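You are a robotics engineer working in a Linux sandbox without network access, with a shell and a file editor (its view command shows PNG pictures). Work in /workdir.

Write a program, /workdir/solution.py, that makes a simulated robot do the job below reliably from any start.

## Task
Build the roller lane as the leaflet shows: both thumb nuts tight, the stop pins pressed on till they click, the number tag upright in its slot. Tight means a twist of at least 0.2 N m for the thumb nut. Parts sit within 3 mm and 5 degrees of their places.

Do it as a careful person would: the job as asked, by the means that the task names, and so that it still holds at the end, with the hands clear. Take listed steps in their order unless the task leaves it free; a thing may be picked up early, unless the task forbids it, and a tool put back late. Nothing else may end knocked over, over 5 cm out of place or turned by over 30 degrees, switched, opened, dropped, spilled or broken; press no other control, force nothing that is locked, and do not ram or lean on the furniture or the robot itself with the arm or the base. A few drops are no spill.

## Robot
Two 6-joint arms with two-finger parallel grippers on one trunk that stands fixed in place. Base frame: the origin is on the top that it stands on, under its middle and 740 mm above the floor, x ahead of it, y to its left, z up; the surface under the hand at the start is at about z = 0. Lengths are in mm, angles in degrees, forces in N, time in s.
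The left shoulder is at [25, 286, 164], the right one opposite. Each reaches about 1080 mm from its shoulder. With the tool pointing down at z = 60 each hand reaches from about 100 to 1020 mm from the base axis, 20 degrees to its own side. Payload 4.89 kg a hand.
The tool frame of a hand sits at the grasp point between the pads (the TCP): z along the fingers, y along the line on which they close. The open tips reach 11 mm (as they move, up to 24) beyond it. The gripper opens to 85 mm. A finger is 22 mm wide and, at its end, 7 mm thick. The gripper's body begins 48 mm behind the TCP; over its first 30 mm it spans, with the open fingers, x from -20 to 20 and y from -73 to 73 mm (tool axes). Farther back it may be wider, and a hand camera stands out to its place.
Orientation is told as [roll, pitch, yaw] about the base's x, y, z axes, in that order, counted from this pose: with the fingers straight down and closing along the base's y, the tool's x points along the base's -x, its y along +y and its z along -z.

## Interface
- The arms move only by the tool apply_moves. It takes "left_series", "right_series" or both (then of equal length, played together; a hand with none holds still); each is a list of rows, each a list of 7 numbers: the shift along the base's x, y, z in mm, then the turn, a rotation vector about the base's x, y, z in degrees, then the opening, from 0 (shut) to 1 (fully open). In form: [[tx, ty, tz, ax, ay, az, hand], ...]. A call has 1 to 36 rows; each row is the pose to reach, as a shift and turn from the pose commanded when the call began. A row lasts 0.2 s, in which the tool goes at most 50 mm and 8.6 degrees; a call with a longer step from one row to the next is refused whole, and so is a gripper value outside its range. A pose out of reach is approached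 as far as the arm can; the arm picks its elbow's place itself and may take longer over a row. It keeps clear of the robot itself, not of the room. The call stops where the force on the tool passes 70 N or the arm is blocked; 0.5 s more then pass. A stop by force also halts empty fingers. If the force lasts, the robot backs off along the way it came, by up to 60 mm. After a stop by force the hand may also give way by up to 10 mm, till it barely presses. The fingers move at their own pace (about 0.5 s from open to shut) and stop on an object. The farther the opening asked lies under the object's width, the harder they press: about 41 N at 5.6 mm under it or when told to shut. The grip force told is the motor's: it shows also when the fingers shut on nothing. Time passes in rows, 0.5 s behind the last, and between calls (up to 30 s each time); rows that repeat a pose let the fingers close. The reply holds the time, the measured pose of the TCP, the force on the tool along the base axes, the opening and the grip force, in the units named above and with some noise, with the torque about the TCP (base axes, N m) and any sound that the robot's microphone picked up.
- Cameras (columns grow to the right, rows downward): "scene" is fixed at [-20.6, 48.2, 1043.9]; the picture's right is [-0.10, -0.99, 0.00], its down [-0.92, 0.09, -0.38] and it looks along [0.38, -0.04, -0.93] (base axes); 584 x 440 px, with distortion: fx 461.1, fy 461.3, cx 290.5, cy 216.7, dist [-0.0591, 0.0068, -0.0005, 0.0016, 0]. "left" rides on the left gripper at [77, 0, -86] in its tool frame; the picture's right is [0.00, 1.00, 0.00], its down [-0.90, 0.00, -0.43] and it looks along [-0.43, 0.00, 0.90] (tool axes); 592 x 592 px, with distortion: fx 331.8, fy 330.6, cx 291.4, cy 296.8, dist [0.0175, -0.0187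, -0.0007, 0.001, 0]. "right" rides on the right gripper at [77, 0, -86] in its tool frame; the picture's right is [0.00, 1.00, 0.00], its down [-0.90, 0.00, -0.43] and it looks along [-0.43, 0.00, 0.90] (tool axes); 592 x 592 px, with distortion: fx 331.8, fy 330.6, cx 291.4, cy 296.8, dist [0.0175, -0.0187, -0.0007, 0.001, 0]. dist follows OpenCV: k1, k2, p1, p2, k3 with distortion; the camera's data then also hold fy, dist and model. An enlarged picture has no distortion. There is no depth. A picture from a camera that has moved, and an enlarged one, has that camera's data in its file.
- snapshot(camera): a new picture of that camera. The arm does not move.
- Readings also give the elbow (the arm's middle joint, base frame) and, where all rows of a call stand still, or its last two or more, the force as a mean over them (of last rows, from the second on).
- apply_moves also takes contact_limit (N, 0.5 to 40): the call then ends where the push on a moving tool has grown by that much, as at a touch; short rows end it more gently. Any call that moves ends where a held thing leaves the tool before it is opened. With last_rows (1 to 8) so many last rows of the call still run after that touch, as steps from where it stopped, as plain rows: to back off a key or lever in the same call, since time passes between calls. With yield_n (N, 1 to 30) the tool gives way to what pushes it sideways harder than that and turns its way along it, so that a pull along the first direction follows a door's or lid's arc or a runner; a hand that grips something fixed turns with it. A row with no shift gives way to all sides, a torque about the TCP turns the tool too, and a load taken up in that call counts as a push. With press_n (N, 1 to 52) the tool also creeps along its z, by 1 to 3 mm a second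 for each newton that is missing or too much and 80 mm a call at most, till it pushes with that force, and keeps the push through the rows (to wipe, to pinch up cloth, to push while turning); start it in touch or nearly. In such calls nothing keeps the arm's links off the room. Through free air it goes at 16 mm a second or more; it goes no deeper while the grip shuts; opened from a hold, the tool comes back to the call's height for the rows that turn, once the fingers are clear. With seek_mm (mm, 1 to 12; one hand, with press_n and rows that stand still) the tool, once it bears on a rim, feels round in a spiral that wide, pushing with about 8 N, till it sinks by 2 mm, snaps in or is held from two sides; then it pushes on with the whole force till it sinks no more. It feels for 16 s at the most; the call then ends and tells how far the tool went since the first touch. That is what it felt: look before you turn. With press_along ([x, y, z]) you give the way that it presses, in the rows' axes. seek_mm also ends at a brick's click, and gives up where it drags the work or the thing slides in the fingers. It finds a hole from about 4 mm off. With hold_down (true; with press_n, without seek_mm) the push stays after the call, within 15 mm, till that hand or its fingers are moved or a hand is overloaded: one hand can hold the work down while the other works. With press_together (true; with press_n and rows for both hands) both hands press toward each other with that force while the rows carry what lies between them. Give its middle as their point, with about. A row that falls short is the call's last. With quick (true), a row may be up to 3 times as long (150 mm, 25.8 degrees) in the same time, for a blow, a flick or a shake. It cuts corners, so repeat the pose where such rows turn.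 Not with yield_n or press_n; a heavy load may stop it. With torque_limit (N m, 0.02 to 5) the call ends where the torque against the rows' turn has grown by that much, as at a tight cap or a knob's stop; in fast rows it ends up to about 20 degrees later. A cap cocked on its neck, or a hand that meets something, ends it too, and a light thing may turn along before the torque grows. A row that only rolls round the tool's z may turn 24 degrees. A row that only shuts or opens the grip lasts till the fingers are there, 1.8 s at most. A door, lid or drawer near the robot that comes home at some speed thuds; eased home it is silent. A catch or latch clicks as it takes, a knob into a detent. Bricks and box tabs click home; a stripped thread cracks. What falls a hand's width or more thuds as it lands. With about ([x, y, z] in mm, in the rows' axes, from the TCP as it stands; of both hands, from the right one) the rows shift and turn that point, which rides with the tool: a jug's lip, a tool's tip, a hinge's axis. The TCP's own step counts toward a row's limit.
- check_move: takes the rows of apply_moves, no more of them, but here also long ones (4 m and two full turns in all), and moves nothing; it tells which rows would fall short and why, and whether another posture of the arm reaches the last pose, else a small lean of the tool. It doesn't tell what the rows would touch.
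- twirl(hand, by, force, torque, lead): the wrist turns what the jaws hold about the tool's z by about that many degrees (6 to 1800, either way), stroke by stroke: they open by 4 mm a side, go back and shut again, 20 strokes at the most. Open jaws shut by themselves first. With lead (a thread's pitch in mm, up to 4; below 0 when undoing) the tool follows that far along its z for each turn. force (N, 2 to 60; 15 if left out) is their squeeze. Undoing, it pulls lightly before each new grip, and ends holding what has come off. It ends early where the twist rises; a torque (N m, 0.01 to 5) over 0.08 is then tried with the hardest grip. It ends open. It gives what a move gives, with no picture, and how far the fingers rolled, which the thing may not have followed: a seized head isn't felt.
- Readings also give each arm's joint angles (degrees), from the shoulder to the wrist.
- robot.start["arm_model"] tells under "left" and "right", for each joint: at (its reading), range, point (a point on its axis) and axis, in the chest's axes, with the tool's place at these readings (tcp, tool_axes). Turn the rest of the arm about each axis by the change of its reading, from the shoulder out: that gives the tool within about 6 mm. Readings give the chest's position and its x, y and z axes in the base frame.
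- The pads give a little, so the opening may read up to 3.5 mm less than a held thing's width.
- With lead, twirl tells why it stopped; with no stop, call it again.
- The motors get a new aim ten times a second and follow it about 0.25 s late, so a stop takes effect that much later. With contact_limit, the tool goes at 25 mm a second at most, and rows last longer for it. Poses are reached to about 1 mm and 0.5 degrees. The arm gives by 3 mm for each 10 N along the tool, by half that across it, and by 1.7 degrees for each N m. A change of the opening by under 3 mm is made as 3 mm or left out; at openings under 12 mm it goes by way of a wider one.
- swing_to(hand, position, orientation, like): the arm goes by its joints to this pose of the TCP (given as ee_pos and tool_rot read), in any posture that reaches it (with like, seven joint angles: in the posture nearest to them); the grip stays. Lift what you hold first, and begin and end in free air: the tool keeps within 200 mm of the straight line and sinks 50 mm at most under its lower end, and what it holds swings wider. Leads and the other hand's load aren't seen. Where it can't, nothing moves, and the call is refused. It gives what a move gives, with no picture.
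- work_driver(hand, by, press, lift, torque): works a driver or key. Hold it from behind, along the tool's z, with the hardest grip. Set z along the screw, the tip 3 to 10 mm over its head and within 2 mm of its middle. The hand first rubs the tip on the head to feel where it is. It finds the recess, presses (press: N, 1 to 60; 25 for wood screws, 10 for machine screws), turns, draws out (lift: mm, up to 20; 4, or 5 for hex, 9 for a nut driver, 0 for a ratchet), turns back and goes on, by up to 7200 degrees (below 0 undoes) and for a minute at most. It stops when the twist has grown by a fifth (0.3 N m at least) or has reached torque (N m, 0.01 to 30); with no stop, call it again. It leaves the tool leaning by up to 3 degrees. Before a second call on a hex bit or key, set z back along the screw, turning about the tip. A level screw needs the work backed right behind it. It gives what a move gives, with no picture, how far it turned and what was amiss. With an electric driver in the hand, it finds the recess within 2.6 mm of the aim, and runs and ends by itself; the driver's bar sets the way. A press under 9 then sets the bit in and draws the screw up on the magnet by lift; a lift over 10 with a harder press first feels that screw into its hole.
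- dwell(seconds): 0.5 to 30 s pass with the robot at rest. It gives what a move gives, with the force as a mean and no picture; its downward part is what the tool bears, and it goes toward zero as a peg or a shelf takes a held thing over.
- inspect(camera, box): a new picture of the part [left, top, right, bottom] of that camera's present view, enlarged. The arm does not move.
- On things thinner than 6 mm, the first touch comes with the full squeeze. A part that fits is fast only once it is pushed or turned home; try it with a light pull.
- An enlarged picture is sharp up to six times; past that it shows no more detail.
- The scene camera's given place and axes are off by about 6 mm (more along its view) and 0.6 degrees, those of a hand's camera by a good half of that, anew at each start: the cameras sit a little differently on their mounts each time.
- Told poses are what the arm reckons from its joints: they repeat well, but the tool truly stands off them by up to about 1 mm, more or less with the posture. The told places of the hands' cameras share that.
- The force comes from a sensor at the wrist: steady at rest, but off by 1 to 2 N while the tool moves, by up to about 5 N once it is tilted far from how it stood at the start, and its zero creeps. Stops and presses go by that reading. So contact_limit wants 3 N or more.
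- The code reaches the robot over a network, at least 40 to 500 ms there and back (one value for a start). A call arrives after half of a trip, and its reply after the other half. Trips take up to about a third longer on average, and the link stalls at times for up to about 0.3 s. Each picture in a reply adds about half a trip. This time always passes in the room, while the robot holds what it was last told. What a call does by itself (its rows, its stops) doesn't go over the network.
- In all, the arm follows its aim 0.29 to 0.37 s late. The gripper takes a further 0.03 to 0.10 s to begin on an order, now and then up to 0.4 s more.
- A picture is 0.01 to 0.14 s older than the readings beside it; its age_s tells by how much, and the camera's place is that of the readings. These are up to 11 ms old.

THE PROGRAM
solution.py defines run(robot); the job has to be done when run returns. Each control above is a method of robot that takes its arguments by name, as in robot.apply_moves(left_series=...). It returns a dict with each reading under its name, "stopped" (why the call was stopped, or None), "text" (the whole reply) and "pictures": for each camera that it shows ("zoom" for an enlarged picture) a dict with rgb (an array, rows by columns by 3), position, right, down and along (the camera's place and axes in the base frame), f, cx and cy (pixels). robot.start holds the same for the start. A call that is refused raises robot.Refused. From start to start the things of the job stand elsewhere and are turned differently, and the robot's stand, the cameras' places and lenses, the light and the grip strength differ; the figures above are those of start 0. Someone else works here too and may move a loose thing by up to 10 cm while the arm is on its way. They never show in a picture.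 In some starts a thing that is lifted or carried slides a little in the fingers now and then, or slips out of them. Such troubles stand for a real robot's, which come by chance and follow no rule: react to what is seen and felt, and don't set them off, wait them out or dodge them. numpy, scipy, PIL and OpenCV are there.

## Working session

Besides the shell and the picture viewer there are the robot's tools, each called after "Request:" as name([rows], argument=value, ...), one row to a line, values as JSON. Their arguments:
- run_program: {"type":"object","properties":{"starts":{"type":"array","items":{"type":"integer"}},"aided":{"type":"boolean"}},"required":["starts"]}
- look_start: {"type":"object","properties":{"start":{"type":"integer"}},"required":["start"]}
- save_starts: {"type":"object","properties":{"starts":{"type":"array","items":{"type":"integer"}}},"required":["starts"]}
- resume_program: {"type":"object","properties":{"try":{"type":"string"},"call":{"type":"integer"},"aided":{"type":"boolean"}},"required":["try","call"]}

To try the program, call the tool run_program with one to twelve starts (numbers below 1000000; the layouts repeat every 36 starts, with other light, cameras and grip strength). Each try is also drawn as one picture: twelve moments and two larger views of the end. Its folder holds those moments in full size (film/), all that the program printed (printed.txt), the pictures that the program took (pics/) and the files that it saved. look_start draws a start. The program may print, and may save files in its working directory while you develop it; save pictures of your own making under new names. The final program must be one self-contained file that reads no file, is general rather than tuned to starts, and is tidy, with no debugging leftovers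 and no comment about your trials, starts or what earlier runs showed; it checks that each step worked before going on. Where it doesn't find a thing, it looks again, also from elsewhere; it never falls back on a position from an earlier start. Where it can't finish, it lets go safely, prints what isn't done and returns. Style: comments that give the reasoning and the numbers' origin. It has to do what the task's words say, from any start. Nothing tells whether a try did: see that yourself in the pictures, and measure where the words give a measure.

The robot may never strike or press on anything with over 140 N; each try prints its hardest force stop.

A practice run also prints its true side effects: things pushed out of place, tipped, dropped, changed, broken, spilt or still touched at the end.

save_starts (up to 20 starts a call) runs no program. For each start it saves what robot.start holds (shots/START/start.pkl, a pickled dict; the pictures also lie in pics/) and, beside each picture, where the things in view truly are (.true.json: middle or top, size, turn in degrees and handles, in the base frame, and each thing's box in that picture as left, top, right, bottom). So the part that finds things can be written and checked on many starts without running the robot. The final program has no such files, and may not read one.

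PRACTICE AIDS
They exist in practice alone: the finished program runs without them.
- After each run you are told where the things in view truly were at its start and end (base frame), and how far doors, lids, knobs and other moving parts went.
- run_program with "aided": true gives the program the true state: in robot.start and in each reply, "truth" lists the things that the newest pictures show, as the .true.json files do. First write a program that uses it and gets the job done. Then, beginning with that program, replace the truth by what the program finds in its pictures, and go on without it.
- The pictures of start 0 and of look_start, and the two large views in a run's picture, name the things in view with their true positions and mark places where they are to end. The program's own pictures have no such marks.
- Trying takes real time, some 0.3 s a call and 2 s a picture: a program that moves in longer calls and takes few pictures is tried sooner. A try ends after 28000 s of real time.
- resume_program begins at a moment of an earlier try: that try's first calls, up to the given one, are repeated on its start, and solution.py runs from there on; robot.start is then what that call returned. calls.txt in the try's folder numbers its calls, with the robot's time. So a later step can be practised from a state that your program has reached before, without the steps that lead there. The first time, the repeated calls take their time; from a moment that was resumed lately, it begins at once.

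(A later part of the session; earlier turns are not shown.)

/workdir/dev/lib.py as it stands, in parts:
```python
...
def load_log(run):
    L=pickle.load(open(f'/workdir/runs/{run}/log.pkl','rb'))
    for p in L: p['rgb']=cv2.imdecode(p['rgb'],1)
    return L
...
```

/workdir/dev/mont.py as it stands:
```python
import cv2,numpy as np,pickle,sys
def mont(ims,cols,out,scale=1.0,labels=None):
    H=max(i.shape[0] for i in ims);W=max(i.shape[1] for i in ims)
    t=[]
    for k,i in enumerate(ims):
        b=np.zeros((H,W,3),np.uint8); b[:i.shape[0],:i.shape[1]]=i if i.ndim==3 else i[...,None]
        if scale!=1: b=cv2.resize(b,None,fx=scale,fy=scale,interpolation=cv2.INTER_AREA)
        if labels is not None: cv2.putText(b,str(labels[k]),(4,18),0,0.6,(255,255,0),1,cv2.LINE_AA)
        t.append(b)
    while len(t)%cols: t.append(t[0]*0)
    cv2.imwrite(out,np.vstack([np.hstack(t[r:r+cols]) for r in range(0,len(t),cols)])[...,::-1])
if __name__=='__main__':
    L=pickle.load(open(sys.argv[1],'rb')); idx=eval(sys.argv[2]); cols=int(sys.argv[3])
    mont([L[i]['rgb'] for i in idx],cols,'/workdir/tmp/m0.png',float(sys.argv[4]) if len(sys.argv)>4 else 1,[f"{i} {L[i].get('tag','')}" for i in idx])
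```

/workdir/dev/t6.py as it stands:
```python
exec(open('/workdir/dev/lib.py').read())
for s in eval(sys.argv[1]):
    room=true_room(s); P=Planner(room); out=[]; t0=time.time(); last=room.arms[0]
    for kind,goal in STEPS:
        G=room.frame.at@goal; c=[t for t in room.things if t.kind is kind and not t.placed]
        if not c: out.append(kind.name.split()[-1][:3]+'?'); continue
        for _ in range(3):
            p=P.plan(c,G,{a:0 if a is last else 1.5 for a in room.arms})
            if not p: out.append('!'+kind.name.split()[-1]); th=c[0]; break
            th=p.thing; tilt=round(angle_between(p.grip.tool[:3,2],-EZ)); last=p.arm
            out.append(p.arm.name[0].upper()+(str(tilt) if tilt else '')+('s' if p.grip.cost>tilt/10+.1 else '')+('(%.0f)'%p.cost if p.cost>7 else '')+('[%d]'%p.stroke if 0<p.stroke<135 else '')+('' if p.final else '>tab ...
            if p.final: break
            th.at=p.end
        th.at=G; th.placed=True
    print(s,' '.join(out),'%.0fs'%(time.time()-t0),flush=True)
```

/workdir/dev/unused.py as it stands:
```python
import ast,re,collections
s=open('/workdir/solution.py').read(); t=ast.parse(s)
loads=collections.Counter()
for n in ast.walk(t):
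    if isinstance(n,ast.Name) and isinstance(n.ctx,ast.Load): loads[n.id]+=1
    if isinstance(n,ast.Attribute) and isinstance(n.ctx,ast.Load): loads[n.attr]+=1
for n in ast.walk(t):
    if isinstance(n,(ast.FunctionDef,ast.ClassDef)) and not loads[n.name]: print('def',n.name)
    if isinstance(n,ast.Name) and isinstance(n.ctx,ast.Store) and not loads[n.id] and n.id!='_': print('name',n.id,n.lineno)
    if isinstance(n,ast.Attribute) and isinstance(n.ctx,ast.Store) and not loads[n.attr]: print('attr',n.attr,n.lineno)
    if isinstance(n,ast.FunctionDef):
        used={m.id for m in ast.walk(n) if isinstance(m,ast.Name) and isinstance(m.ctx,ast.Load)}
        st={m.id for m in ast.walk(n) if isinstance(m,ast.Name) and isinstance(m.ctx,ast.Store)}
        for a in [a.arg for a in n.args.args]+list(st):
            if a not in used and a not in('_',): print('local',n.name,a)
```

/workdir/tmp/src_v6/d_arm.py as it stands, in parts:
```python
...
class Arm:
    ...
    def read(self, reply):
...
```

Request:
run_program(starts=[145,146,147,149,118,119])

```text
start 145: the program ran to its end; ended at 999 s after 422 calls; force stops 0; side effects: none; picture: runs/040_start145/film.png
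truly, at the start (base frame, mm): lane frame middle [312.0, -22.0, 33.0], turned -89.0 degrees; tag reader middle [412.0, 379.0, 8.0], turned -135.0 degrees; lane roller middle [307.0, -248.0, 24.0], turned -96.0 degrees; brake roller middle [288.0, -415.0, 24.0], turned -96.0 degrees; lane roller middle [302.0, -289.0, 24.0], turned -96.0 degrees; lane roller middle [298.0, -331.0, 24.0], turned -96.0 degrees; lane roller middle [293.0, -373.0, 24.0], turned -96.0 degrees; lane roller middle [284.0, -456.0, 24.0], turned -96.0 degrees; guide rail middle [409.0, 41.0, 7.0], turned -89.0 degrees; guide rail middle [442.0, 19.0, 7.0], turned -91.0 degrees; stop bar middle [412.0, 208.0, 6.0], turned -92.0 degrees; number tag middle [294.0, 290.0, 24.0], turned -35.0 degrees; thumb nut middle [138.0, -26.0, 9.0], turned -138.0 degrees; stop pin middle [118.0, 100.0, 11.0], turned -176.0 degrees; thumb nut middle [475.0, 265.0, 9.0], turned -153.0 degrees; stop pin middle [218.0, 412.0, 11.0], turned -50.0 degrees
truly, at the end (base frame, mm): lane frame middle [311.0, -23.0, 33.0], turned -89.0 degrees; tag reader middle [310.0, -50.0, 15.0], turned 91.0 degrees; lane roller middle [311.0, -27.0, 35.0], turned -89.0 degrees; brake roller middle [311.0, 19.0, 35.0], turned -89.0 degrees; lane roller middle [310.0, 65.0, 35.0], turned -89.0 degrees; lane roller middle [312.0, -119.0, 35.0], turned -89.0 degrees; lane roller middle [313.0, -165.0, 35.0], turned -89.0 degrees; lane roller middle [312.0, -73.0, 35.0], turned -89.0 degrees; guide rail middle [375.0, -49.0, 47.0], turned -89.0 degrees; guide rail middle [247.0, -50.0, 47.0], turned -89.0 degrees; stop bar middle [309.0, 108.0, 36.0], turned -89.0 degrees; number tag middle [310.0, 144.0, 34.0], turned -179.0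 degrees; thumb nut middle [247.0, -51.0, 62.0], turned -121.0 degrees; stop pin middle [283.0, 108.0, 53.0], turned 172.0 degrees; thumb nut middle [375.0, -49.0, 62.0], turned -99.0 degrees; stop pin middle [335.0, 108.0, 53.0], turned -153.0 degrees
The lane is built.

start 146: the program ran to its end; ended at 1016 s after 428 calls; force stops 0; side effects: none; picture: runs/040_start146/film.png
truly, at the start (base frame, mm): lane frame middle [296.0, -295.0, 33.0], turned -88.0 degrees; tag reader middle [407.0, -69.0, 8.0], turned 145.0 degrees; lane roller middle [294.0, -593.0, 24.0], turned -109.0 degrees; brake roller middle [240.0, -753.0, 24.0], turned -109.0 degrees; lane roller middle [280.0, -633.0, 24.0], turned -109.0 degrees; lane roller middle [267.0, -673.0, 24.0], turned -109.0 degrees; lane roller middle [254.0, -713.0, 24.0], turned -109.0 degrees; lane roller middle [227.0, -793.0, 24.0], turned -109.0 degrees; guide rail middle [409.0, -408.0, 7.0], turned -91.0 degrees; guide rail middle [465.0, -257.0, 7.0], turned 90.0 degrees; stop bar middle [580.0, 95.0, 6.0], turned -99.0 degrees; number tag middle [176.0, -71.0, 24.0], turned -19.0 degrees; thumb nut middle [222.0, 50.0, 9.0], turned -111.0 degrees; stop pin middle [420.0, 4.0, 11.0], turned 70.0 degrees; thumb nut middle [315.0, -3.0, 9.0], turned 107.0 degrees; stop pin middle [142.0, -283.0, 11.0], turned -161.0 degrees
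truly, at the end (base frame, mm): lane frame middle [296.0, -295.0, 33.0], turned -88.0 degrees; tag reader middle [296.0, -322.0, 15.0], turned 92.0 degrees; lane roller middle [297.0, -299.0, 35.0], turned -89.0 degrees; brake roller middle [295.0, -253.0, 35.0], turned -89.0 degrees; lane roller middle [298.0, -345.0, 35.0], turned -88.0 degrees; lane roller middle [299.0, -391.0, 35.0], turned -88.0 degrees; lane roller middle [294.0, -207.0, 35.0], turned -88.0 degrees; guide rail middle [361.0, -321.0, 47.0], turned -88.0 degrees; guide rail middle [233.0, -325.0, 47.0], turned 91.0 degrees; stop bar middle [293.0, -164.0, 36.0], turned -88.0 degrees; number tag middle [291.0, -128.0, 34.0], turned 2.0 degrees; thumb nut middle [233.0, -324.0, 62.0], turned -96.0 degrees; stop pin middle [266.0, -165.0, 53.0], turned 43.0 degrees; thumb nut middle [361.0, -320.0, 62.0], turned 132.0 degrees; stop pin middle [318.0, -164.0, 53.0], turned -128.0 degrees
The lane is built.

start 147: the program ran to its end; ended at 1110 s after 430 calls; force stops 0; side effects: none; picture: runs/040_start147/film.png
truly, at the start (base frame, mm): lane frame middle [292.0, 105.0, 33.0], turned -85.0 degrees; tag reader middle [358.0, 418.0, 8.0], turned -176.0 degrees; lane roller middle [374.0, -146.0, 24.0], turned -96.0 degrees; brake roller middle [355.0, -313.0, 24.0], turned -96.0 degrees; lane roller middle [369.0, -188.0, 24.0], turned -96.0 degrees; lane roller middle [364.0, -229.0, 24.0], turned -96.0 degrees; lane roller middle [360.0, -271.0, 24.0], turned -96.0 degrees; lane roller middle [350.0, -355.0, 24.0], turned -96.0 degrees; guide rail middle [406.0, 101.0, 7.0], turned -90.0 degrees; guide rail middle [436.0, 41.0, 7.0], turned -90.0 degrees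; stop bar middle [447.0, 284.0, 6.0], turned 177.0 degrees; thumb nut middle [422.0, 409.0, 9.0], turned -157.0 degrees; stop pin middle [233.0, 353.0, 11.0], turned 180.0 degrees; thumb nut middle [505.0, 339.0, 9.0], turned -164.0 degrees; stop pin middle [273.0, 368.0, 11.0], turned 61.0 degrees; leaflet middle [601.0, 78.0, 133.0], turned -92.0 degrees
truly, at the end (base frame, mm): lane frame middle [291.0, 105.0, 33.0], turned -85.0 degrees; tag reader middle [294.0, 78.0, 15.0], turned 95.0 degrees; lane roller middle [305.0, -37.0, 35.0], turned -85.0 degrees; brake roller middle [288.0, 146.0, 35.0], turned -85.0 degrees; lane roller middle [301.0, 9.0, 35.0], turned -85.0 degrees; lane roller middle [296.0, 55.0, 35.0], turned -85.0 degrees; lane roller middle [292.0, 100.0, 35.0], turned -85.0 degrees; lane roller middle [284.0, 192.0, 35.0], turned -85.0 degrees; guide rail middle [230.0, 72.0, 47.0], turned -85.0 degrees; guide rail middle [357.0, 83.0, 47.0], turned -85.0 degrees; stop bar middle [280.0, 235.0, 36.0], turned 96.0 degrees; number tag middle [276.0, 271.0, 34.0], turned 5.0 degrees; thumb nut middle [358.0, 83.0, 62.0], turned -166.0 degrees; stop pin middle [305.0, 237.0, 53.0], turned 177.0 degrees; thumb nut middle [230.0, 72.0, 62.0], turned -145.0 degrees; stop pin middle [253.0, 233.0, 53.0], turned 89.0 degrees
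The lane is built.

start 149: the program ran to its end; ended at 1103 s after 420 calls; force stops 0; side effects: none; picture: runs/040_start149/film.png
truly, at the start (base frame, mm): lane frame middle [185.0, -192.0, 33.0], turned 168.0 degrees; tag reader middle [208.0, 59.0, 8.0], turned 130.0 degrees; lane roller middle [393.0, -394.0, 24.0], turned -101.0 degrees; brake roller middle [360.0, -559.0, 24.0], turned -101.0 degrees; lane roller middle [384.0, -435.0, 24.0], turned -101.0 degrees; lane roller middle [376.0, -477.0, 24.0], turned -101.0 degrees; lane roller middle [368.0, -518.0, 24.0], turned -101.0 degrees; lane roller middle [352.0, -600.0, 24.0], turned -101.0 degrees; guide rail middle [409.0, -133.0, 7.0], turned -85.0 degrees; guide rail middle [467.0, -187.0, 7.0], turned -86.0 degrees; stop bar middle [452.0, 136.0, 6.0], turned 159.0 degrees; number tag middle [321.0, 176.0, 24.0], turned -35.0 degrees; thumb nut middle [231.0, -2.0, 9.0], turned 67.0 degrees; stop pin middle [512.0, 102.0, 11.0], turned 118.0 degrees; thumb nut middle [455.0, 273.0, 9.0], turned -23.0 degrees; stop pin middle [478.0, 220.0, 11.0], turned -120.0 degrees
truly, at the end (base frame, mm): lane frame middle [185.0, -192.0, 33.0], turned 168.0 degrees; tag reader middle [158.0, -187.0, 15.0], turned 167.0 degrees; lane roller middle [181.0, -190.0, 35.0], turned -12.0 degrees; brake roller middle [225.0, -200.0, 35.0], turned -12.0 degrees; lane roller middle [135.0, -181.0, 35.0], turned -12.0 degrees; lane roller middle [90.0, -171.0, 35.0], turned -12.0 degrees; lane roller middle [46.0, -161.0, 35.0], turned -12.0 degrees; lane roller middle [270.0, -211.0, 35.0], turned -13.0 degrees; guide rail middle [172.0, -123.0, 47.0], turned 168.0 degrees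; guide rail middle [144.0, -248.0, 47.0], turned -12.0 degrees; stop bar middle [312.0, -221.0, 36.0], turned 168.0 degrees; number tag middle [347.0, -228.0, 34.0], turned -103.0 degrees; thumb nut middle [144.0, -249.0, 62.0], turned 77.0 degrees; stop pin middle [318.0, -195.0, 53.0], turned 63.0 degrees; thumb nut middle [172.0, -124.0, 62.0], turned -52.0 degrees; stop pin middle [306.0, -246.0, 53.0], turned -170.0 degrees
guide rail: the fingers didn't get down beside it
The lane is built.

start 118: the program ran to its end; ended at 1014 s after 408 calls; force stops 0; side effects: none; picture: runs/040_start118/film.png
truly, at the start (base frame, mm): lane frame middle [211.0, 90.0, 33.0], turned 79.0 degrees; tag reader middle [462.0, 492.0, 8.0], turned 92.0 degrees; lane roller middle [332.0, -159.0, 24.0], turned -97.0 degrees; brake roller middle [312.0, -326.0, 24.0], turned -97.0 degrees; lane roller middle [327.0, -201.0, 24.0], turned -97.0 degrees; lane roller middle [322.0, -243.0, 24.0], turned -97.0 degrees; lane roller middle [317.0, -284.0, 24.0], turned -97.0 degrees; lane roller middle [307.0, -368.0, 24.0], turned -97.0 degrees; guide rail middle [396.0, 73.0, 7.0], turned 74.0 degrees; guide rail middle [475.0, -125.0, 7.0], turned 92.0 degrees; number tag middle [311.0, 325.0, 24.0], turned 5.0 degrees; thumb nut middle [478.0, 375.0, 9.0], turned -148.0 degrees; stop pin middle [383.0, 347.0, 11.0], turned -49.0 degrees; thumb nut middle [476.0, 173.0, 9.0], turned -159.0 degrees; stop pin middle [73.0, 220.0, 11.0], turned -97.0 degrees; leaflet middle [625.0, 80.0, 133.0], turned -90.0 degrees
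truly, at the end (base frame, mm): lane frame middle [210.0, 90.0, 33.0], turned 79.0 degrees; tag reader middle [215.0, 117.0, 15.0], turned 79.0 degrees; lane roller middle [211.0, 95.0, 35.0], turned -101.0 degrees; brake roller middle [202.0, 50.0, 35.0], turned -101.0 degrees; lane roller middle [220.0, 140.0, 35.0], turned -101.0 degrees; lane roller middle [230.0, 184.0, 35.0], turned -101.0 degrees; lane roller middle [239.0, 230.0, 35.0], turned -101.0 degrees; lane roller middle [194.0, 4.0, 35.0], turned -101.0 degrees; guide rail middle [152.0, 129.0, 47.0], turned 79.0 degrees; guide rail middle [278.0, 104.0, 47.0], turned 79.0 degrees; stop bar middle [185.0, -38.0, 36.0], turned 79.0 degrees; number tag middle [178.0, -72.0, 34.0], turned -11.0 degrees; thumb nut middle [153.0, 130.0, 62.0], turned -175.0 degrees; stop pin middle [210.0, -43.0, 53.0], turned -124.0 degrees; thumb nut middle [278.0, 105.0, 62.0], turned -138.0 degrees; stop pin middle [159.0, -32.0, 53.0], turned -104.0 degrees
The lane is built.

start 119: the program ran to its end; ended at 1200 s after 450 calls; force stops 0; side effects: none; picture: runs/040_start119/film.png
truly, at the start (base frame, mm): lane frame middle [165.0, 63.0, 33.0], turned -90.0 degrees; tag reader middle [308.0, 389.0, 8.0], turned -70.0 degrees; lane roller middle [225.0, -192.0, 24.0], turned -68.0 degrees; brake roller middle [287.0, -348.0, 24.0], turned -68.0 degrees; lane roller middle [240.0, -231.0, 24.0], turned -68.0 degrees; lane roller middle [256.0, -270.0, 24.0], turned -68.0 degrees; lane roller middle [271.0, -309.0, 24.0], turned -68.0 degrees; lane roller middle [303.0, -387.0, 24.0], turned -68.0 degrees; guide rail middle [286.0, 59.0, 7.0], turned -81.0 degrees; guide rail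 middle [361.0, 20.0, 7.0], turned -93.0 degrees; stop bar middle [500.0, 360.0, 6.0], turned 177.0 degrees; number tag middle [252.0, 297.0, 24.0], turned -13.0 degrees; thumb nut middle [193.0, 374.0, 9.0], turned -156.0 degrees; stop pin middle [416.0, 360.0, 11.0], turned 103.0 degrees; leaflet middle [509.0, 8.0, 133.0], turned -93.0 degrees; tag holder middle [252.0, 297.0, 10.0], turned -103.0 degrees
truly, at the end (base frame, mm): lane frame middle [164.0, 63.0, 33.0], turned -90.0 degrees; tag reader middle [164.0, 35.0, 15.0], turned 90.0 degrees; lane roller middle [164.0, 150.0, 35.0], turned -89.0 degrees; brake roller middle [164.0, 104.0, 35.0], turned -90.0 degrees; lane roller middle [165.0, 13.0, 35.0], turned -90.0 degrees; lane roller middle [165.0, -34.0, 35.0], turned -90.0 degrees; lane roller middle [165.0, -79.0, 35.0], turned -90.0 degrees; lane roller middle [164.0, 58.0, 35.0], turned -90.0 degrees; guide rail middle [227.0, 35.0, 47.0], turned -90.0 degrees; guide rail middle [100.0, 35.0, 47.0], turned -90.0 degrees; stop bar middle [163.0, 193.0, 36.0], turned 90.0 degrees; number tag middle [163.0, 229.0, 34.0], turned 0.0 degrees; thumb nut middle [100.0, 35.0, 62.0], turned -134.0 degrees; stop pin middle [138.0, 193.0, 53.0], turned 88.0 degrees; thumb nut middle [228.0, 36.0, 62.0], turned 129.0 degrees; stop pin middle [190.0, 193.0, 53.0], turned -135.0 degrees
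The lane is built.
```

```bash
cd /workdir && python3 dev/stats.py "040*" 2>&1 | tail -25 | cut -c1-200; grep -h "CLOSE" runs/040*/notes.txt | cut -c1-80; python3 - <<'EOF'
exec(open('/workdir/dev/lib.py').read())
L=load_log('040_start146'); k=[p['i'] for p in L if p['tag']=='put']
mont([L[k[6]]['rgb'][:440],L[k[10]]['rgb'][:440],L[-1]['rgb'][:440]],3,'/workdir/tmp/m0.png',0.7,['last roller','second nut','last look'])
EOF
```

```text
Traceback (most recent call last):
  File "/workdir/dev/stats.py", line 10, in <module>
    if m: D['twist'].append((float(m.group(1)),run)); D['turns'].append((float(m.group(2)),run))
                                                                         ~~~~~^^^^^^^^^^^^
ValueError: could not convert string to float: 'z'
  [194 406s] approach CLOSE -3.0 24.0 1.5
  [156 331s] approach CLOSE 3.0 24.0 1.5
```

View /workdir/tmp/m0.png

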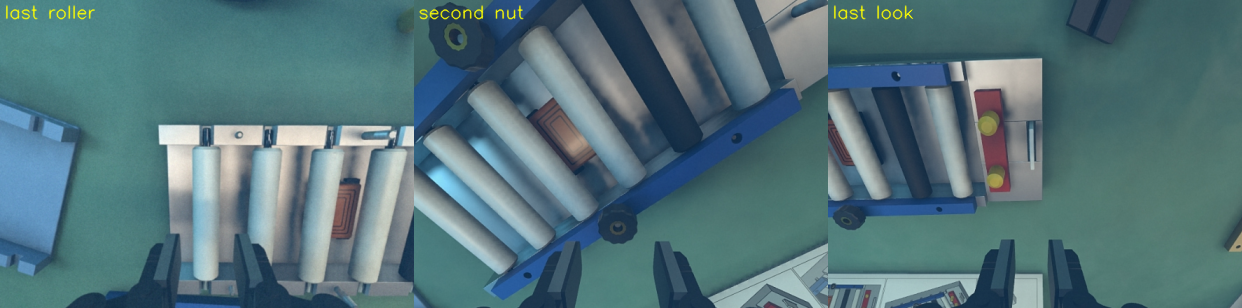

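```bash
cd /workdir && sed -i "s/; D\['turns'\].append((float(m.group(2)),run))//" dev/stats.py && python3 dev/stats.py "04*" 2>&1 | tail -25 | cut -c1-170; (python3 dev/t6.py "range(18)" > tmp/o1.txt & python3 dev/t6.py "range(18,36)" > tmp/o2.txt; wait); grep -h '!\|table\|(' tmp/o1.txt tmp/o2.txt | cut -c1-150
```

```text
locate guide rail 13 lo 0.95(040_145) 0.96(040_119) med 0.97 hi
locate lane roller 30 lo 0.67(040_118) 0.68(040_118) med 0.72 hi
locate number tag 6 lo 0.76(040_147) 0.81(040_118) med 0.88 hi
locate roller tray 36 lo 0.62(040_145) 0.66(040_119) med 0.70 hi
locate stop bar 6 lo 0.85(040_145) 0.91(040_118) med 0.91 hi
locate stop pin 12 lo 0.75(040_145) 0.80(040_145) med 0.84 hi
locate tag holder 6 lo 0.66(040_146) 0.67(040_145) med 0.67 hi
locate tag reader 6 lo 0.71(040_149) 0.80(040_145) med 0.91 hi
locate thumb nut 12 lo 0.53(040_145) 0.53(040_149) med 0.62 hi
proud pick  91 lo -0.78(040_149) -0.69(040_145) med 0.04 hi 0.77(040_119) 6.36(040_149)
proud put bar 6 lo -0.40(040_145) -0.01(040_146) med 0.06 hi 0.19(040_118) 0.31(040_147)
proud put nut 12 lo 5.65(040_145) 5.72(040_149) med 6.25 hi 10.56(040_145) 10.91(040_119)
proud put pin 12 lo -0.10(040_119) 0.95(040_149) med 1.67 hi 1.95(040_146) 2.24(040_145)
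proud put rail 12 lo -0.25(040_146) -0.04(040_146) med 0.17 hi 0.37(040_145) 0.79(040_149)
proud put reader 6 lo 0.15(040_149) 0.32(040_118) med 0.57 hi 0.86(040_147) 6.39(040_119)
proud put roller 36 lo -1.07(040_145) -0.72(040_146) med 0.11 hi 0.74(040_147) 0.75(040_147)
proud put tag 6 lo 0.37(040_149) 0.45(040_119) med 0.56 hi 0.77(040_145) 0.96(040_146)
put bar 6 lo 0.93(040_149) 0.94(040_146) med 0.95 hi
put nut 12 lo 0.54(040_119) 0.58(040_145) med 0.64 hi
put pin 12 lo 0.72(040_149) 0.73(040_119) med 0.78 hi
put rail 12 lo 0.81(040_145) 0.82(040_149) med 0.89 hi
put reader 6 lo 0.78(040_149) 0.83(040_146) med 0.90 hi
put roller 36 lo 0.50(040_145) 0.56(040_145) med 0.70 hi
seek 3 lo 0.00(040_119nut) 0.00(040_119reader) med 0.00 hi 0.00(040_119reader) 0.00(040_145nut)
twist 12 lo 0.27(040_147) 0.29(040_147) med 0.32 hi 0.33(040_146) 0.34(040_149)
8 L40s(8) L L L L L L Ls Ls L L L L R10 R 4s
11 L10 L L L L L L Ls Ls R(12)[67] R20>table R L L R R 13s
31 L L L L10 L L L Ls Ls L L R10s(8) R R R 3s
32 L R10 R R10 R10 R20 R10 Ls Ls L(8)[105] L L L L L 4s
```

Request:
run_program(starts=[120,121,122,123,124])

```text
start 120: the program ran to its end; ended at 1069 s after 402 calls; force stops 0; side effects: none; picture: runs/041_start120/film.png
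truly, at the start (base frame, mm): lane frame middle [221.0, 91.0, 33.0], turned 102.0 degrees; tag reader middle [589.0, 404.0, 8.0], turned -18.0 degrees; lane roller middle [326.0, -150.0, 24.0], turned -102.0 degrees; brake roller middle [290.0, -314.0, 24.0], turned -102.0 degrees; lane roller middle [317.0, -191.0, 24.0], turned -102.0 degrees; lane roller middle [308.0, -232.0, 24.0], turned -102.0 degrees; lane roller middle [299.0, -273.0, 24.0], turned -102.0 degrees; lane roller middle [281.0, -355.0, 24.0], turned -102.0 degrees; guide rail middle [416.0, 80.0, 7.0], turned -91.0 degrees; guide rail middle [454.0, 91.0, 7.0], turned -93.0 degrees; stop bar middle [387.0, 342.0, 6.0], turned -28.0 degrees; number tag middle [299.0, 349.0, 24.0], turned -33.0 degrees; thumb nut middle [478.0, 302.0, 9.0], turned -108.0 degrees; stop pin middle [378.0, 146.0, 11.0], turned -50.0 degrees; thumb nut middle [353.0, 442.0, 9.0], turned -160.0 degrees; stop pin middle [479.0, 447.0, 11.0], turned 138.0 degrees
truly, at the end (base frame, mm): lane frame middle [220.0, 91.0, 33.0], turned 103.0 degrees; tag reader middle [214.0, 117.0, 15.0], turned -77.0 degrees; lane roller middle [220.0, 95.0, 35.0], turned -77.0 degrees; brake roller middle [229.0, 51.0, 35.0], turned -78.0 degrees; lane roller middle [209.0, 140.0, 35.0], turned -77.0 degrees; lane roller middle [200.0, 185.0, 35.0], turned -77.0 degrees; lane roller middle [188.0, 230.0, 35.0], turned 103.0 degrees; lane roller middle [240.0, 6.0, 35.0], turned -77.0 degrees; guide rail middle [276.0, 131.0, 47.0], turned -78.0 degrees; guide rail middle [152.0, 103.0, 47.0], turned -77.0 degrees; stop bar middle [248.0, -36.0, 36.0], turned -77.0 degrees; number tag middle [256.0, -72.0, 34.0], turned 13.0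 degrees; thumb nut middle [151.0, 104.0, 62.0], turned -118.0 degrees; stop pin middle [274.0, -30.0, 53.0], turned -73.0 degrees; thumb nut middle [276.0, 132.0, 62.0], turned 172.0 degrees; stop pin middle [223.0, -42.0, 53.0], turned 52.0 degrees
The lane is built.

start 121: the program ran to its end; ended at 976 s after 425 calls; force stops 0; side effects: none; picture: runs/041_start121/film.png
truly, at the start (base frame, mm): lane frame middle [312.0, 39.0, 33.0], turned -91.0 degrees; tag reader middle [596.0, 285.0, 8.0], turned -73.0 degrees; lane roller middle [366.0, -240.0, 24.0], turned -88.0 degrees; brake roller middle [372.0, -408.0, 24.0], turned -88.0 degrees; lane roller middle [368.0, -282.0, 24.0], turned -88.0 degrees; lane roller middle [369.0, -324.0, 24.0], turned -88.0 degrees; lane roller middle [371.0, -366.0, 24.0], turned -88.0 degrees; lane roller middle [374.0, -450.0, 24.0], turned -88.0 degrees; guide rail middle [425.0, 24.0, 7.0], turned -91.0 degrees; guide rail middle [464.0, -52.0, 7.0], turned -90.0 degrees; stop bar middle [357.0, 272.0, 6.0], turned 96.0 degrees; number tag middle [216.0, 302.0, 24.0], turned -13.0 degrees; thumb nut middle [415.0, 355.0, 9.0], turned 179.0 degrees; stop pin middle [455.0, 237.0, 11.0], turned 15.0 degrees; stop pin middle [502.0, 324.0, 11.0], turned 15.0 degrees; leaflet middle [604.0, -79.0, 133.0], turned -87.0 degrees
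truly, at the end (base frame, mm): lane frame middle [311.0, 39.0, 33.0], turned -91.0 degrees; tag reader middle [311.0, 11.0, 15.0], turned -91.0 degrees; lane roller middle [311.0, -11.0, 35.0], turned -91.0 degrees; brake roller middle [312.0, 80.0, 35.0], turned -91.0 degrees; lane roller middle [312.0, 34.0, 35.0], turned -91.0 degrees; lane roller middle [311.0, -58.0, 35.0], turned -91.0 degrees; lane roller middle [310.0, -104.0, 35.0], turned -91.0 degrees; lane roller middle [312.0, 126.0, 35.0], turned -90.0 degrees; guide rail middle [374.0, 11.0, 47.0], turned 89.0 degrees; guide rail middle [248.0, 12.0, 47.0], turned -91.0 degrees; stop bar middle [312.0, 169.0, 36.0], turned 89.0 degrees; number tag middle [312.0, 205.0, 34.0], turned 180.0 degrees; thumb nut middle [247.0, 12.0, 62.0], turned -151.0 degrees; stop pin middle [287.0, 169.0, 53.0], turned 36.0 degrees; thumb nut middle [375.0, 10.0, 62.0], turned 67.0 degrees; stop pin middle [339.0, 169.0, 53.0], turned -6.0 degrees
guide rail: the fingers didn't get down beside it
The lane is built.

start 122: the program ran to its end; ended at 946 s after 408 calls; force stops 0; side effects: none; picture: runs/041_start122/film.png
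truly, at the start (base frame, mm): lane frame middle [183.0, -9.0, 33.0], turned -80.0 degrees; tag reader middle [303.0, 316.0, 8.0], turned 173.0 degrees; lane roller middle [199.0, -278.0, 24.0], turned -61.0 degrees; brake roller middle [280.0, -425.0, 24.0], turned -61.0 degrees; lane roller middle [219.0, -315.0, 24.0], turned -61.0 degrees; lane roller middle [240.0, -352.0, 24.0], turned -61.0 degrees; lane roller middle [260.0, -388.0, 24.0], turned -61.0 degrees; lane roller middle [301.0, -462.0, 24.0], turned -61.0 degrees; guide rail middle [348.0, -26.0, 7.0], turned -88.0 degrees; guide rail middle [392.0, -41.0, 7.0], turned -86.0 degrees; stop bar middle [452.0, 369.0, 6.0], turned -53.0 degrees; number tag middle [341.0, 185.0, 24.0], turned 0.0 degrees; thumb nut middle [427.0, 277.0, 9.0], turned -70.0 degrees; stop pin middle [407.0, 171.0, 11.0], turned -87.0 degrees; thumb nut middle [194.0, 326.0, 9.0], turned 37.0 degrees; stop pin middle [355.0, 233.0, 11.0], turned 122.0 degrees
truly, at the end (base frame, mm): lane frame middle [183.0, -9.0, 33.0], turned -80.0 degrees; tag reader middle [187.0, -36.0, 15.0], turned 100.0 degrees; lane roller middle [209.0, -148.0, 35.0], turned -80.0 degrees; brake roller middle [176.0, 32.0, 35.0], turned -80.0 degrees; lane roller middle [199.0, -104.0, 35.0], turned -80.0 degrees; lane roller middle [183.0, -13.0, 35.0], turned -80.0 degrees; lane roller middle [192.0, -58.0, 35.0], turned -80.0 degrees; lane roller middle [168.0, 77.0, 35.0], turned -80.0 degrees; guide rail middle [124.0, -46.0, 47.0], turned -80.0 degrees; guide rail middle [250.0, -24.0, 47.0], turned -80.0 degrees; stop bar middle [160.0, 120.0, 36.0], turned -79.0 degrees; number tag middle [154.0, 156.0, 34.0], turned 11.0 degrees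; thumb nut middle [125.0, -47.0, 62.0], turned -105.0 degrees; stop pin middle [134.0, 115.0, 53.0], turned -60.0 degrees; thumb nut middle [251.0, -25.0, 62.0], turned 31.0 degrees; stop pin middle [185.0, 124.0, 53.0], turned 134.0 degrees
guide rail: it slipped out of the fingers
The lane is built.

start 123: the program ran to its end; ended at 1053 s after 449 calls; force stops 0; side effects: none; picture: runs/041_start123/film.png
truly, at the start (base frame, mm): lane frame middle [281.0, -70.0, 33.0], turned -94.0 degrees; tag reader middle [494.0, 303.0, 8.0], turned -174.0 degrees; lane roller middle [292.0, -345.0, 24.0], turned -95.0 degrees; brake roller middle [277.0, -512.0, 24.0], turned -95.0 degrees; lane roller middle [288.0, -387.0, 24.0], turned -95.0 degrees; lane roller middle [285.0, -428.0, 24.0], turned -95.0 degrees; lane roller middle [281.0, -470.0, 24.0], turned -95.0 degrees; lane roller middle [273.0, -554.0, 24.0], turned -95.0 degrees; guide rail middle [406.0, 1.0, 7.0], turned -86.0 degrees; guide rail middle [451.0, -38.0, 7.0], turned -87.0 degrees; stop bar middle [357.0, 205.0, 6.0], turned 88.0 degrees; number tag middle [220.0, 183.0, 24.0], turned 6.0 degrees; thumb nut middle [352.0, 351.0, 9.0], turned -119.0 degrees; stop pin middle [540.0, 176.0, 11.0], turned 66.0 degrees; thumb nut middle [213.0, 286.0, 9.0], turned -162.0 degrees; stop pin middle [415.0, 276.0, 11.0], turned 113.0 degrees
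truly, at the end (base frame, mm): lane frame middle [281.0, -70.0, 33.0], turned -94.0 degrees; tag reader middle [278.0, -97.0, 15.0], turned 86.0 degrees; lane roller middle [280.0, -74.0, 35.0], turned -94.0 degrees; brake roller middle [284.0, -29.0, 35.0], turned -95.0 degrees; lane roller middle [277.0, -120.0, 35.0], turned -94.0 degrees; lane roller middle [275.0, -166.0, 35.0], turned -94.0 degrees; lane roller middle [271.0, -212.0, 35.0], turned -94.0 degrees; lane roller middle [288.0, 17.0, 35.0], turned -94.0 degrees; guide rail middle [215.0, -93.0, 47.0], turned -94.0 degrees; guide rail middle [342.0, -102.0, 47.0], turned -94.0 degrees; stop bar middle [291.0, 60.0, 36.0], turned 87.0 degrees; number tag middle [293.0, 96.0, 34.0], turned -4.0 degrees; thumb nut middle [215.0, -93.0, 62.0], turned -107.0 degrees; stop pin middle [264.0, 62.0, 53.0], turned 77.0 degrees; thumb nut middle [342.0, -102.0, 62.0], turned -169.0 degrees; stop pin middle [316.0, 58.0, 53.0], turned 98.0 degrees
The lane is built.

start 124: the program ran to its end; ended at 1036 s after 429 calls; force stops 0; side effects: none; picture: runs/041_start124/film.png
truly, at the start (base frame, mm): lane frame middle [152.0, -54.0, 33.0], turned -92.0 degrees; tag reader middle [344.0, 225.0, 8.0], turned 45.0 degrees; lane roller middle [296.0, -294.0, 24.0], turned -101.0 degrees; brake roller middle [264.0, -459.0, 24.0], turned -101.0 degrees; lane roller middle [288.0, -335.0, 24.0], turned -101.0 degrees; lane roller middle [280.0, -376.0, 24.0], turned -101.0 degrees; lane roller middle [272.0, -418.0, 24.0], turned -101.0 degrees; lane roller middle [256.0, -500.0, 24.0], turned -101.0 degrees; guide rail middle [283.0, -115.0, 7.0], turned -97.0 degrees; guide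 rail middle [332.0, -76.0, 7.0], turned -90.0 degrees; stop bar middle [314.0, 127.0, 6.0], turned -111.0 degrees; number tag middle [211.0, 212.0, 24.0], turned 18.0 degrees; thumb nut middle [465.0, 280.0, 9.0], turned -17.0 degrees; stop pin middle [367.0, 52.0, 11.0], turned 99.0 degrees; thumb nut middle [367.0, 297.0, 9.0], turned -112.0 degrees; stop pin middle [289.0, 306.0, 11.0], turned -167.0 degrees
truly, at the end (base frame, mm): lane frame middle [151.0, -55.0, 33.0], turned -92.0 degrees; tag reader middle [150.0, -82.0, 15.0], turned -92.0 degrees; lane roller middle [154.0, 33.0, 35.0], turned -92.0 degrees; brake roller middle [154.0, -14.0, 35.0], turned -92.0 degrees; lane roller middle [150.0, -105.0, 35.0], turned -92.0 degrees; lane roller middle [146.0, -197.0, 35.0], turned -92.0 degrees; lane roller middle [149.0, -151.0, 35.0], turned 88.0 degrees; lane roller middle [151.0, -59.0, 35.0], turned -92.0 degrees; guide rail middle [87.0, -80.0, 47.0], turned -92.0 degrees; guide rail middle [214.0, -84.0, 47.0], turned -92.0 degrees; stop bar middle [156.0, 75.0, 36.0], turned -92.0 degrees; number tag middle [157.0, 112.0, 34.0], turned -2.0 degrees; thumb nut middle [214.0, -84.0, 62.0], turned -45.0 degrees; stop pin middle [130.0, 77.0, 53.0], turned 63.0 degrees; thumb nut middle [87.0, -80.0, 62.0], turned -30.0 degrees; stop pin middle [182.0, 75.0, 53.0], turned -168.0 degrees
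The lane is built.
```

```bash
cd /workdir && cat build.sh && ./build.sh final && wc -l solution.py && awk 'length>120' solution.py | head && python3 dev/unused.py; grep -n -i -E "truth|pickle|open\(|notes\.txt|debug|TODO|start [0-9]" solution.py | head -20; ls runs 2>/dev/null | tail -5; ls
```

```text
#!/bin/sh
cd /workdir
if [ "$1" = final ]; then cat src/[a-y]_*.py > solution.py; else cat src/[a-y]_*.py dev/tail.py dev/hooks.py $2 > solution.py; fi
python3 -m py_compile solution.py && rm -rf __pycache__
2143 solution.py
def run
local measure self
local refine self
041_start120
041_start121
041_start122
041_start123
041_start124
build.sh
dev
pics
runs
shots
solution.py
src
start0
tmp
```

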